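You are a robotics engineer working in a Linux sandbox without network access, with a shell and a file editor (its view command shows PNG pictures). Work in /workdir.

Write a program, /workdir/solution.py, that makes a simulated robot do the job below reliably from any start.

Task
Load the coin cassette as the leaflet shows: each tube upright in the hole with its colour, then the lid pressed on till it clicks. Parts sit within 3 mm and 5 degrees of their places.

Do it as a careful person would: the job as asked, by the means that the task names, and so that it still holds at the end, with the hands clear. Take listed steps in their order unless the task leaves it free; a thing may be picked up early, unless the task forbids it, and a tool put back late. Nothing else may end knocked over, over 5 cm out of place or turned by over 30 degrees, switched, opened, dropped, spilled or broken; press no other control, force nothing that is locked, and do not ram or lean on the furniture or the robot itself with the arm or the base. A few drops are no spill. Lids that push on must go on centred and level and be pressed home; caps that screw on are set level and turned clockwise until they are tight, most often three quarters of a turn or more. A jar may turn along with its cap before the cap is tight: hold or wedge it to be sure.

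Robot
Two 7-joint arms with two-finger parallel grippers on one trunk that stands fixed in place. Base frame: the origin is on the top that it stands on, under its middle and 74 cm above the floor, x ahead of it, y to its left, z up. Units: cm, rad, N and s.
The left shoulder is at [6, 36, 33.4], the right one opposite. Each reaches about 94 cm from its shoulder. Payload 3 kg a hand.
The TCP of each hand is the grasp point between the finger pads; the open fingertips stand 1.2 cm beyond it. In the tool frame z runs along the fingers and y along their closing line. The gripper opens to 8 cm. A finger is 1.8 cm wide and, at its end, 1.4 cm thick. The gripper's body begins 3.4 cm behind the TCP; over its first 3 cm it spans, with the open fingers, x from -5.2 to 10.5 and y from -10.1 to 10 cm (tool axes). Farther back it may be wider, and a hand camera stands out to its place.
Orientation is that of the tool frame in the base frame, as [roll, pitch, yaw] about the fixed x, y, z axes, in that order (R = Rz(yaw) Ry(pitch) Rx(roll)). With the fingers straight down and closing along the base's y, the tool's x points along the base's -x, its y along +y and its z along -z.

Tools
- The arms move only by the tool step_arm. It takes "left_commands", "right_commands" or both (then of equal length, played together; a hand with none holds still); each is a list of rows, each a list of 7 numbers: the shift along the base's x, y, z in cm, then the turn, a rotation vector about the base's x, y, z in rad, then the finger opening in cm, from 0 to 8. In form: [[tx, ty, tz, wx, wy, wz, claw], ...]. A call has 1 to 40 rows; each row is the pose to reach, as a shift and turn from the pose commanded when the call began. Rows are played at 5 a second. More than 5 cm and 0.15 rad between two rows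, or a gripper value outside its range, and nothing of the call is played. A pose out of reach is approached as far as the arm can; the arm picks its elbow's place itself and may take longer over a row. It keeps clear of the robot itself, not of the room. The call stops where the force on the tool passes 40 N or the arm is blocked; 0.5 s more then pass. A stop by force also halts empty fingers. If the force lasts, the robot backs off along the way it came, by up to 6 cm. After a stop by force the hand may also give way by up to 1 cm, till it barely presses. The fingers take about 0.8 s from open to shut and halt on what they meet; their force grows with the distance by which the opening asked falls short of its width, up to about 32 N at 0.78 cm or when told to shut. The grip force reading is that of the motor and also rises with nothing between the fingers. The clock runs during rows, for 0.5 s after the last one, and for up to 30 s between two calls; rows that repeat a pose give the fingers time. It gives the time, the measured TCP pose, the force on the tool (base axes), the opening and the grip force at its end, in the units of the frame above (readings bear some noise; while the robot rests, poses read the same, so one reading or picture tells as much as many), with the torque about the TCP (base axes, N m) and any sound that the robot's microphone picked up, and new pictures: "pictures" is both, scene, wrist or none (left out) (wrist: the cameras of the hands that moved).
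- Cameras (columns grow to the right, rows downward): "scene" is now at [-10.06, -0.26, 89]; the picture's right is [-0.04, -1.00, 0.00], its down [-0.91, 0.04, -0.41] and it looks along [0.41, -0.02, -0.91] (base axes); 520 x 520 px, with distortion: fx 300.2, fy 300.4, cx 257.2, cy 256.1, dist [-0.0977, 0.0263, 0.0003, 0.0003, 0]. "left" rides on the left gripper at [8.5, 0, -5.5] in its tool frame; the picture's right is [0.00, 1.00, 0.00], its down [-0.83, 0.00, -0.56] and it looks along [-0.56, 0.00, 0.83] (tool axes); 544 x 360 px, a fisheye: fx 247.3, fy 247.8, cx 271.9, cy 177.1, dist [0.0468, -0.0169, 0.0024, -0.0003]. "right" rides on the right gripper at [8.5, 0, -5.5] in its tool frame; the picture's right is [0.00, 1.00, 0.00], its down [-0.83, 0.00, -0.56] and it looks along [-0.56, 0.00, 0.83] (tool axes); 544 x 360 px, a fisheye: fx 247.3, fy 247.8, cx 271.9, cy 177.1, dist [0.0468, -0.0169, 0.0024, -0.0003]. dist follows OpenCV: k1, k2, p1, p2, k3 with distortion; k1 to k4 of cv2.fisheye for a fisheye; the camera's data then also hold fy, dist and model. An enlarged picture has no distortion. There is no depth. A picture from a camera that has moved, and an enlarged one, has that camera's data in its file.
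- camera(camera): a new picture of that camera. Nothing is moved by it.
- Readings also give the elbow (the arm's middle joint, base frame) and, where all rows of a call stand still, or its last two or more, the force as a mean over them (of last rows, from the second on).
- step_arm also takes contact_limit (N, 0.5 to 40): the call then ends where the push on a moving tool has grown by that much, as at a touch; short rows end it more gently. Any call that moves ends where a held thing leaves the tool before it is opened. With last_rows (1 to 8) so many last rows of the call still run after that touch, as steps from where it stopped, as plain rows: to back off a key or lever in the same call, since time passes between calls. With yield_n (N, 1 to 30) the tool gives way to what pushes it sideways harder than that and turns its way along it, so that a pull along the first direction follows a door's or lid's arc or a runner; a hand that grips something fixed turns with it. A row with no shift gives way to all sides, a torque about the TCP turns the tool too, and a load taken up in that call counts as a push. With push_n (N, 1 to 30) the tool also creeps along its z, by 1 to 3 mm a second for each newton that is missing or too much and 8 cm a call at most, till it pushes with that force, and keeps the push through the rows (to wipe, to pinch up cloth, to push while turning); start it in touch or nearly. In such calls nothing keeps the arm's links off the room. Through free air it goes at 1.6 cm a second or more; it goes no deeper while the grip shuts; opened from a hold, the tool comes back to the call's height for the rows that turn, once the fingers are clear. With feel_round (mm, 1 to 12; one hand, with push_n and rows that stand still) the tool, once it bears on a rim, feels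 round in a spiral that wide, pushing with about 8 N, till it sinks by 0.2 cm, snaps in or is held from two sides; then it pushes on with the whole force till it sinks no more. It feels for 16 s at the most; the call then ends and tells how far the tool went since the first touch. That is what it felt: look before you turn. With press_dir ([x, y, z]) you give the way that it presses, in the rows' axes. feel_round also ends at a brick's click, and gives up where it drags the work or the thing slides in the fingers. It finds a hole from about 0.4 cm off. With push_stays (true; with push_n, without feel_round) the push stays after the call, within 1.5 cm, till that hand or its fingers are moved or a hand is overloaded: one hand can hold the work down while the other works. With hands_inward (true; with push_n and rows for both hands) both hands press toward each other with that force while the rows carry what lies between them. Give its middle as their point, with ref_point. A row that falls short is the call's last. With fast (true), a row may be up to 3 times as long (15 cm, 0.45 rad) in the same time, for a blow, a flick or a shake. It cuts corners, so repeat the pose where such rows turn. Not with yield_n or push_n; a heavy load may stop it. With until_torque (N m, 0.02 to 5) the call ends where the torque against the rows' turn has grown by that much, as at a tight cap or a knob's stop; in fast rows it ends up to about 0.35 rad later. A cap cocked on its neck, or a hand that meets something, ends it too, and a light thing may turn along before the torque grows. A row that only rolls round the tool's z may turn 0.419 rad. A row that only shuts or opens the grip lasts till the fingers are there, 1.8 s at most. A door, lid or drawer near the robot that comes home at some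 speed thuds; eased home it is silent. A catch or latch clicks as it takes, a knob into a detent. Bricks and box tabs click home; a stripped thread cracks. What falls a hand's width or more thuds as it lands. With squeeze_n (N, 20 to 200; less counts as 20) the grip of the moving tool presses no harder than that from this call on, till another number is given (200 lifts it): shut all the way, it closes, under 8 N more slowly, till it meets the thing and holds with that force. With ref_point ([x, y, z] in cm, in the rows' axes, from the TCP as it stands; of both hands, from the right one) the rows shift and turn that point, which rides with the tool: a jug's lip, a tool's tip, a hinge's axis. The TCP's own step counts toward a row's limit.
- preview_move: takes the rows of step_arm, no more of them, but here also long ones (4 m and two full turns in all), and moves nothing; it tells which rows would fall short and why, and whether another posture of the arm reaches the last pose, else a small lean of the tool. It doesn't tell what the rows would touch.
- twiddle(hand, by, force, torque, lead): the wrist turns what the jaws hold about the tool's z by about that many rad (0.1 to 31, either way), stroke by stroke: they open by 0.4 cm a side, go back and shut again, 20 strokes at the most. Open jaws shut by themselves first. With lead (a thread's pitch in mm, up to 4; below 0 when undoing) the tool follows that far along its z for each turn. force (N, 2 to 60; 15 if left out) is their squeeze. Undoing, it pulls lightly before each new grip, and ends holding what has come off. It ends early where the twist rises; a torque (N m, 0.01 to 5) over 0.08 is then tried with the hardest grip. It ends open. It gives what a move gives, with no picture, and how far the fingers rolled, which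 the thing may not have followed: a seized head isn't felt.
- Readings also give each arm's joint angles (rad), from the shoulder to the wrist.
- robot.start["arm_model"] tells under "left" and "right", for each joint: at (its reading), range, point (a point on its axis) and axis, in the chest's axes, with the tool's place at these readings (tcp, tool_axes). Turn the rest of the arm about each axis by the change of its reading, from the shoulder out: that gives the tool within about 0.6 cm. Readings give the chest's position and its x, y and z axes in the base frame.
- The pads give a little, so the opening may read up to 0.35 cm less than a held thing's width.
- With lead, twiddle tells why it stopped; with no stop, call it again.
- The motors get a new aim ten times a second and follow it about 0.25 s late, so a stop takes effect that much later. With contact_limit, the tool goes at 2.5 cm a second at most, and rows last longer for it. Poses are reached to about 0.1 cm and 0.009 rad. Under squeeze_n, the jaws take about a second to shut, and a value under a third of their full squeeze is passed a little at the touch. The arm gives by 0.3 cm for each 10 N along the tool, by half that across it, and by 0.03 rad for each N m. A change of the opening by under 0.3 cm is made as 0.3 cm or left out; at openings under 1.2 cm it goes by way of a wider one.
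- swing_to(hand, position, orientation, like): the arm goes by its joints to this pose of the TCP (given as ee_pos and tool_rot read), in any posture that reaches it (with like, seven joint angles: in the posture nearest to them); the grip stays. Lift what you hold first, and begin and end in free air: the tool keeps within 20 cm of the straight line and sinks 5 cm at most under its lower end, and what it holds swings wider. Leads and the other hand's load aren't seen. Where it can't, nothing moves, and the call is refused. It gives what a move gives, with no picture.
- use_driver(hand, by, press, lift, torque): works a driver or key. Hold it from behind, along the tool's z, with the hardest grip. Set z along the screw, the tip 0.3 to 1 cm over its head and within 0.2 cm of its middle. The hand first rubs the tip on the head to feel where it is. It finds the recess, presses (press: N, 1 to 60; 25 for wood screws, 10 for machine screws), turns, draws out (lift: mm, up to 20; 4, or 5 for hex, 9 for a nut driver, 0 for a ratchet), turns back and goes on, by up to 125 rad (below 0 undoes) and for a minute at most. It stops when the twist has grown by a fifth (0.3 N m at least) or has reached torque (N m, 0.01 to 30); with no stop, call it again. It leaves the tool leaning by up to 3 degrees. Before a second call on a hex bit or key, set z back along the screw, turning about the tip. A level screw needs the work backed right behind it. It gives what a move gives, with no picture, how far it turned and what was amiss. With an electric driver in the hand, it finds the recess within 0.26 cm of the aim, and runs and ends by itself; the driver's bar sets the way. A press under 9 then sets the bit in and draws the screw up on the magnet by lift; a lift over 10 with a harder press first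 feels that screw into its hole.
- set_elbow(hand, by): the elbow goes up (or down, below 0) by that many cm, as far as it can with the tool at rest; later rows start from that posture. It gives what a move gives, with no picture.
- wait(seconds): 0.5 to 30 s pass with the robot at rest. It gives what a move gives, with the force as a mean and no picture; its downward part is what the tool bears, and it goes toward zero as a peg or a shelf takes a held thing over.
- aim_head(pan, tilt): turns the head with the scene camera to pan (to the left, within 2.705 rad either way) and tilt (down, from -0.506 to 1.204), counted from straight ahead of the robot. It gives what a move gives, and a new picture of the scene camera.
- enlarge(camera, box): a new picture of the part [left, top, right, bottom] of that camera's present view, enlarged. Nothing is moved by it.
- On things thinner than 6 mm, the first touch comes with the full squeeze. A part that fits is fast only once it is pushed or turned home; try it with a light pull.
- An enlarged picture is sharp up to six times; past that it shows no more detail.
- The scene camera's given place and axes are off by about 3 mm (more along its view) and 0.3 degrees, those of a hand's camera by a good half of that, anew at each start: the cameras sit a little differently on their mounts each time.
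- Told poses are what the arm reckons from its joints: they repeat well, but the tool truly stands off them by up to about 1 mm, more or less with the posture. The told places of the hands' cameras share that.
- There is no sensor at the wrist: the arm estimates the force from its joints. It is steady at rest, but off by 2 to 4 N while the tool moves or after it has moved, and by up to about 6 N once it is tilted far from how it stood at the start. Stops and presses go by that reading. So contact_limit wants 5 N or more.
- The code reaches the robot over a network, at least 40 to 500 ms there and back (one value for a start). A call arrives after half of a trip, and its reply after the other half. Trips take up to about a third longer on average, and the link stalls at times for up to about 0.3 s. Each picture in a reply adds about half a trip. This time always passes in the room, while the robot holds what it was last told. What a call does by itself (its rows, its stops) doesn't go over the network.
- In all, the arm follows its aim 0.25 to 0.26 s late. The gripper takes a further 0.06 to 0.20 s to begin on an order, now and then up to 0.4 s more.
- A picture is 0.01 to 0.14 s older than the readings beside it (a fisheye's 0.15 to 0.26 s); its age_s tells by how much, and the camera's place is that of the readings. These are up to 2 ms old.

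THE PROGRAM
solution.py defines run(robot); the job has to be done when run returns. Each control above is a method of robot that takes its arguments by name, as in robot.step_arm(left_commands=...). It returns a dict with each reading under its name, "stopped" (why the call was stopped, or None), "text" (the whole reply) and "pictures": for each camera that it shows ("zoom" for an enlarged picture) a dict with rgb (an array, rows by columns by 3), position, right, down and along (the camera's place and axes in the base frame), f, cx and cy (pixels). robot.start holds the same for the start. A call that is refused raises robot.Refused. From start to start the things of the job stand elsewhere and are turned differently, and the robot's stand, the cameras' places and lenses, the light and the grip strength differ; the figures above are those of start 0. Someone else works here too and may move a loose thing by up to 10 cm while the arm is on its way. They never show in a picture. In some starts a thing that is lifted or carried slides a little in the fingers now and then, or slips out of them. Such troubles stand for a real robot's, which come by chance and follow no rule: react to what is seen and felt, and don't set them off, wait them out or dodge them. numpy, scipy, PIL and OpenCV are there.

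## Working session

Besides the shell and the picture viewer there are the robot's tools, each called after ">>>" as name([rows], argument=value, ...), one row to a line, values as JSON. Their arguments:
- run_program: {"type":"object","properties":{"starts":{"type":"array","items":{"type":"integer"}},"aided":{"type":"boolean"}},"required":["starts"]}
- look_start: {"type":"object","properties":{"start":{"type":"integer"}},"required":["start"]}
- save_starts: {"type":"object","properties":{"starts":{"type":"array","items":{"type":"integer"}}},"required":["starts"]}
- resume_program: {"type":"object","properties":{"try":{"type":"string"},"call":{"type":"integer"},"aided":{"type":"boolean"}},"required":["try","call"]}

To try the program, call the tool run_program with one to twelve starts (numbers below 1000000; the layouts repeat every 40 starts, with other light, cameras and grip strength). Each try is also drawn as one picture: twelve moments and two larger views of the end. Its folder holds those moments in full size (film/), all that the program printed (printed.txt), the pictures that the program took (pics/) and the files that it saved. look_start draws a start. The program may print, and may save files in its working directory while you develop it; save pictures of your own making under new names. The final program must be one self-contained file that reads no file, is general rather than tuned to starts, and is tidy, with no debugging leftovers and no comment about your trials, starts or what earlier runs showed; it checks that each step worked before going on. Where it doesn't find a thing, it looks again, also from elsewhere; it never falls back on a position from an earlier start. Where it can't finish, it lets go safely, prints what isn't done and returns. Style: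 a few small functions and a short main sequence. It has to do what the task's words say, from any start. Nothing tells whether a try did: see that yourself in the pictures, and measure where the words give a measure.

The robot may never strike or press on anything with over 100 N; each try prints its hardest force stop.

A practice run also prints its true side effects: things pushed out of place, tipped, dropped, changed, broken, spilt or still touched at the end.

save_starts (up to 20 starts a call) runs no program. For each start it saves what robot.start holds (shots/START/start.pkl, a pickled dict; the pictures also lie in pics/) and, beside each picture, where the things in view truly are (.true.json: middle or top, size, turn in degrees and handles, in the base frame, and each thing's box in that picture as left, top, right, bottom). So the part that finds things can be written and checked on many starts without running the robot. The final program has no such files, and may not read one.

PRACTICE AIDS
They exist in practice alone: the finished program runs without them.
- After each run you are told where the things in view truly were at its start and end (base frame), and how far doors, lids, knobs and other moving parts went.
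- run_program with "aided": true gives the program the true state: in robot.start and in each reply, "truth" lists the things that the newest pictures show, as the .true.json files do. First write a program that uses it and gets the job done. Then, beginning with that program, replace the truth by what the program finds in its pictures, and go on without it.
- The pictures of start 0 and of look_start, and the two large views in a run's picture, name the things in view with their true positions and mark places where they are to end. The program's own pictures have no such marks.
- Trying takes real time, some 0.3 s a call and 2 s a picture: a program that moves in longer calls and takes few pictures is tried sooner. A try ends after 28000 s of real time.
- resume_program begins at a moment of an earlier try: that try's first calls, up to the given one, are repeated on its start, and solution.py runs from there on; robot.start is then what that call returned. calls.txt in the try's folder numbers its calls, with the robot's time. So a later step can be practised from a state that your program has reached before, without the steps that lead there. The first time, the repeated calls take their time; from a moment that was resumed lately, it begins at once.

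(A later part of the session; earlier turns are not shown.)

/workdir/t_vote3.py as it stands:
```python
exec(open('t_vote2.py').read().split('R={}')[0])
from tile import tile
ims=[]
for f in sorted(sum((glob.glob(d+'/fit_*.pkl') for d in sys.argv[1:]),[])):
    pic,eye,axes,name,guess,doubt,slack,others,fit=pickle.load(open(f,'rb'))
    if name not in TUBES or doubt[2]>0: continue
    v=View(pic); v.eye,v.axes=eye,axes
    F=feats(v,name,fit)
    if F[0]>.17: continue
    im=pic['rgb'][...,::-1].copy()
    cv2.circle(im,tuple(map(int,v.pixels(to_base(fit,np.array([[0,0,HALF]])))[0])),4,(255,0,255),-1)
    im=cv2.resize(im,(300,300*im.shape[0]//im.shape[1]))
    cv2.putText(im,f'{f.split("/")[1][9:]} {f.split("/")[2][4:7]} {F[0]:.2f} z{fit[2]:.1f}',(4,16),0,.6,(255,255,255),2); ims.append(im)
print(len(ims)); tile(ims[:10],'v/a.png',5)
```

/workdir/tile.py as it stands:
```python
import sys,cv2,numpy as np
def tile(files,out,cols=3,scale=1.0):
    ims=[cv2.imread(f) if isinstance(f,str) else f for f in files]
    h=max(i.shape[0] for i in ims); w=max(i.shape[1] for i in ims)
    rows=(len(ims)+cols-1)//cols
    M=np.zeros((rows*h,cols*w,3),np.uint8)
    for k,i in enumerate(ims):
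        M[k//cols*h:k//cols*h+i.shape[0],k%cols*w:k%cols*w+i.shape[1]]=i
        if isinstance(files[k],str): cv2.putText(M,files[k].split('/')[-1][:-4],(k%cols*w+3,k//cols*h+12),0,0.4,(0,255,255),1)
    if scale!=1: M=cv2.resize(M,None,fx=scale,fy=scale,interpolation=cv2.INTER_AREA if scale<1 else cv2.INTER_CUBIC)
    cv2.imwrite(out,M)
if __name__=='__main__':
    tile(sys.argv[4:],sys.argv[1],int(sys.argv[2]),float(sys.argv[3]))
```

View /workdir/v/a.png

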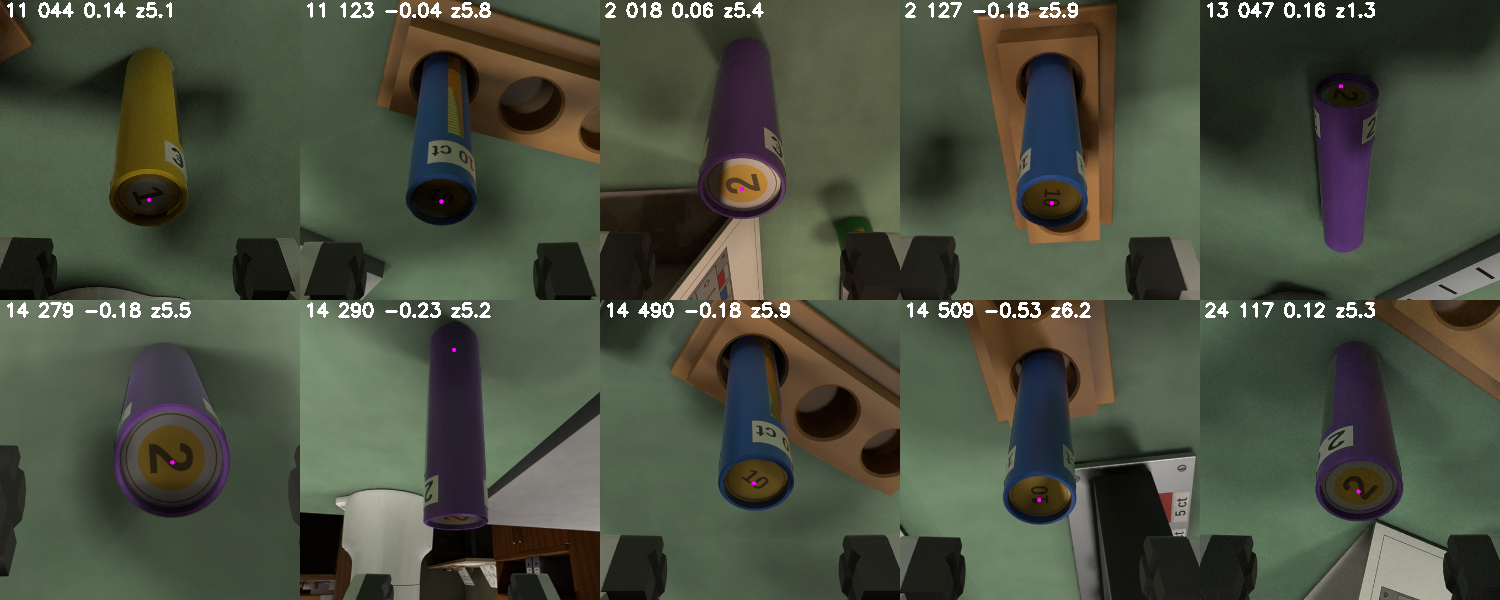

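```bash
cd /workdir && sed -i 's/ims\[:10\]/ims[10:]/' t_vote3.py && timeout 500 python t_vote3.py runs/016_* runs/013_*
```

```text
15
```

View /workdir/v/a.png

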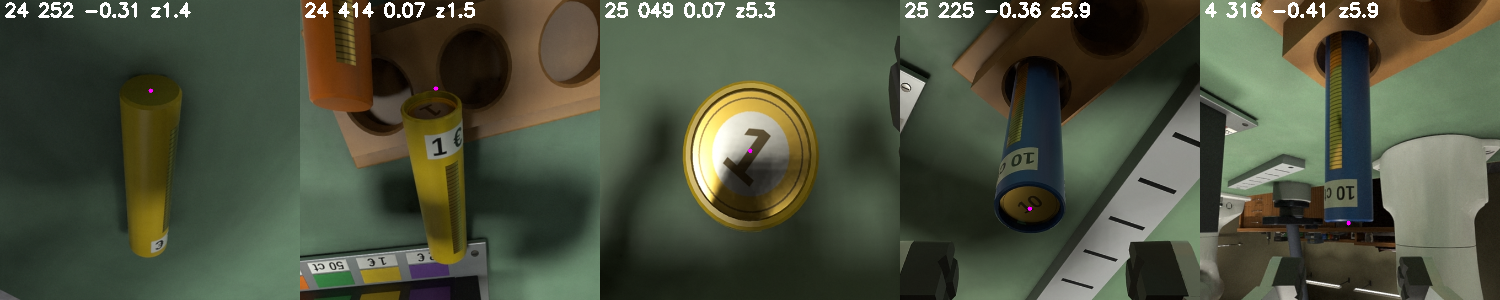

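```bash
cd /workdir && cat sv.py; for s in 14 24 13 4 25; do echo $s; grep -o 'tape [^;]*' runs/016_start$s/log.txt | cut -d' ' -f2,3 | tr '\n' ' ' | cut -c1-420; echo; done; grep SURVEY runs/016_start14/log.txt | tail -2 | cut -c1-600; ls runs/016_start14/views* | tail -2
```

```text
import sys,pickle
from tile import tile
exec(open('prog.py').read())
# sv.py views.pkl x y radius [...] : crops of all views round a place
ims=[]; a=sys.argv[1:]
while a:
    f,x,y,r=a[:4]; a=a[4:]; x,y,r=float(x),float(y),float(r); row=[]
    for p in pickle.load(open(f,'rb'))[:4]:
        v=View(p); u=v.pixels(grid((x-r,x+r),(y-r,y+r),(0,11))); c=(u.min(0)+u.max(0))/2; h=np.ptp(u,axis=0).max()/2
        M=np.array([[1,0,h-c[0]],[0,1,h-c[1]]])*150/h
        row.append(cv2.warpAffine((255*(p['rgb']/255.)**.7).astype(np.uint8)[:,:,::-1],M,(300,300),flags=cv2.INTER_CUBIC))
    ims+=row
tile(ims,'v/a.png',4)
14
0.85 (68.2,-63.3,0.0 0.86 (68.1,-63.3,0.0 0.87 (68.1,-63.3,0.0 0.87 (68.1,-63.3,0.0 0.86 (68.1,-63.3,0.0 0.86 (68.1,-63.2,0.0 0.86 (68.1,-63.2,0.0 0.84 (68.2,-63.4,0.0 0.85 (68.2,-63.4,0.0 0.85 (68.1,-63.3,0.0 0.85 (68.1,-63.3,0.0 0.86 (68.1,-63.3,0.0 0.86 (68.0,-63.4,0.0 0.84 (68.0,-63.2,0.0 0.85 (68.1,-63.3,0.0 0.86 (68.1,-63.3,0.0 0.86 (68.0,-63.3,0.0 0.85 (68.2,-63.3,0.0 0.86 (68.2,-63.2,0.0 0.86 (68.2,-63.4,0.0 

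24
1.15 (65.1,-57.4,0.0 1.15 (65.1,-57.4,0.0 1.14 (65.1,-57.4,0.0 1.15 (65.1,-57.3,0.0 1.15 (65.1,-57.4,0.0 1.15 (65.1,-57.4,0.0 1.15 (65.1,-57.4,0.0 1.16 (65.1,-57.4,0.0 1.16 (65.1,-57.4,0.0 1.15 (65.1,-57.4,0.0 1.14 (65.1,-57.4,0.0 1.14 (65.1,-57.4,0.0 1.16 (65.1,-57.4,0.0 1.16 (65.1,-57.4,0.0 1.15 (65.1,-57.4,0.0 1.15 (65.1,-57.4,0.0 1.15 (65.1,-57.4,0.0 

13
0.33 (30.1,-30.7,0.0 0.65 (64.4,-47.2,0.0 0.34 (34.5,-29.5,0.0 0.34 (29.9,-30.6,0.0 0.34 (34.5,-29.5,0.0 0.34 (34.4,-29.6,0.0 0.35 (34.5,-29.6,0.0 0.35 (34.4,-29.6,0.0 

4
0.83 (66.3,-57.6,0.0 0.84 (66.3,-57.7,0.0 0.86 (66.3,-57.8,0.0 0.85 (66.3,-57.7,0.0 0.87 (66.2,-57.9,0.0 0.84 (66.2,-57.7,0.0 0.58 (64.2,-56.2,0.0 0.85 (66.3,-57.7,0.0 0.86 (66.2,-57.9,0.0 0.87 (66.2,-57.9,0.0 0.87 (66.2,-57.9,0.0 0.86 (66.3,-57.8,0.0 0.86 (66.2,-57.9,0.0 0.87 (66.3,-57.8,0.0 0.87 (66.2,-57.8,0.0 

25
0.82 (63.4,-52.2,0.0 1.17 (65.7,-53.3,0.0 0.83 (63.4,-52.3,0.0 0.83 (63.5,-52.3,0.0 0.83 (63.4,-52.3,0.0 1.08 (65.6,-53.0,0.0 0.82 (63.4,-52.2,0.0 0.83 (63.4,-52.3,0.0 0.84 (63.5,-52.3,0.0 0.83 (63.4,-52.3,0.0 0.83 (63.4,-52.2,0.0 0.82 (63.4,-52.2,0.0 

[650 1244s] SURVEY frame 3.48 (36.6,9.7,0.0 p0 y263); leaflet 3.48 (53.3,4.1,0.0 p0 y1); tape 0.86 (68.1,-63.3,0.0 p0 y0); stand 1 2.45 (33.7,36.2,0.0 p0 y93); stand 2 2.07 (37.7,-17.1,0.0 p0 y87); purple inf (38.2,19.1,6.4 p0 y263); yellow inf (37.8,15.3,6.4 p0 y263); green inf (37.3,11.6,6.4 p0 y263); orange inf (36.8,7.8,6.4 p0 y263); blue 1.50 (62.0,-37.3,1.2 p90 y90); red inf (35.8,0.3,6.4 p0 y263); lid inf (37.0,9.7,12.7 p0 y263) ['purple', 'yellow', 'green', 'orange', 'red', 'lid'] wall 76.5
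[654 1260s] SURVEY frame 3.45 (36.6,9.8,0.0 p0 y263); leaflet 3.47 (53.3,4.1,0.0 p0 y1); tape 0.86 (68.2,-63.3,0.0 p0 y0); stand 1 2.44 (33.7,36.3,0.0 p0 y273); stand 2 2.00 (37.7,-17.1,0.0 p0 y87); purple inf (38.2,19.2,6.5 p0 y263); yellow inf (37.8,15.4,6.5 p0 y263); green inf (37.3,11.6,6.5 p0 y263); orange inf (36.8,7.9,6.5 p0 y263); blue 1.50 (61.9,-37.3,1.2 p90 y90); red inf (35.8,0.3,6.5 p0 y263); lid inf (37.0,9.7,12.7 p0 y263) ['purple', 'yellow', 'green', 'orange', 'red', 'lid'] wall 76.5
runs/016_start14/views_650.pkl
runs/016_start14/views_654.pkl
```

```bash
cd /workdir && timeout 100 python sv.py runs/016_start14/views_650.pkl 64 -48 22 $(ls runs/016_start13/views_* | head -1) 64 -48 22
```

```text
(no output)
```

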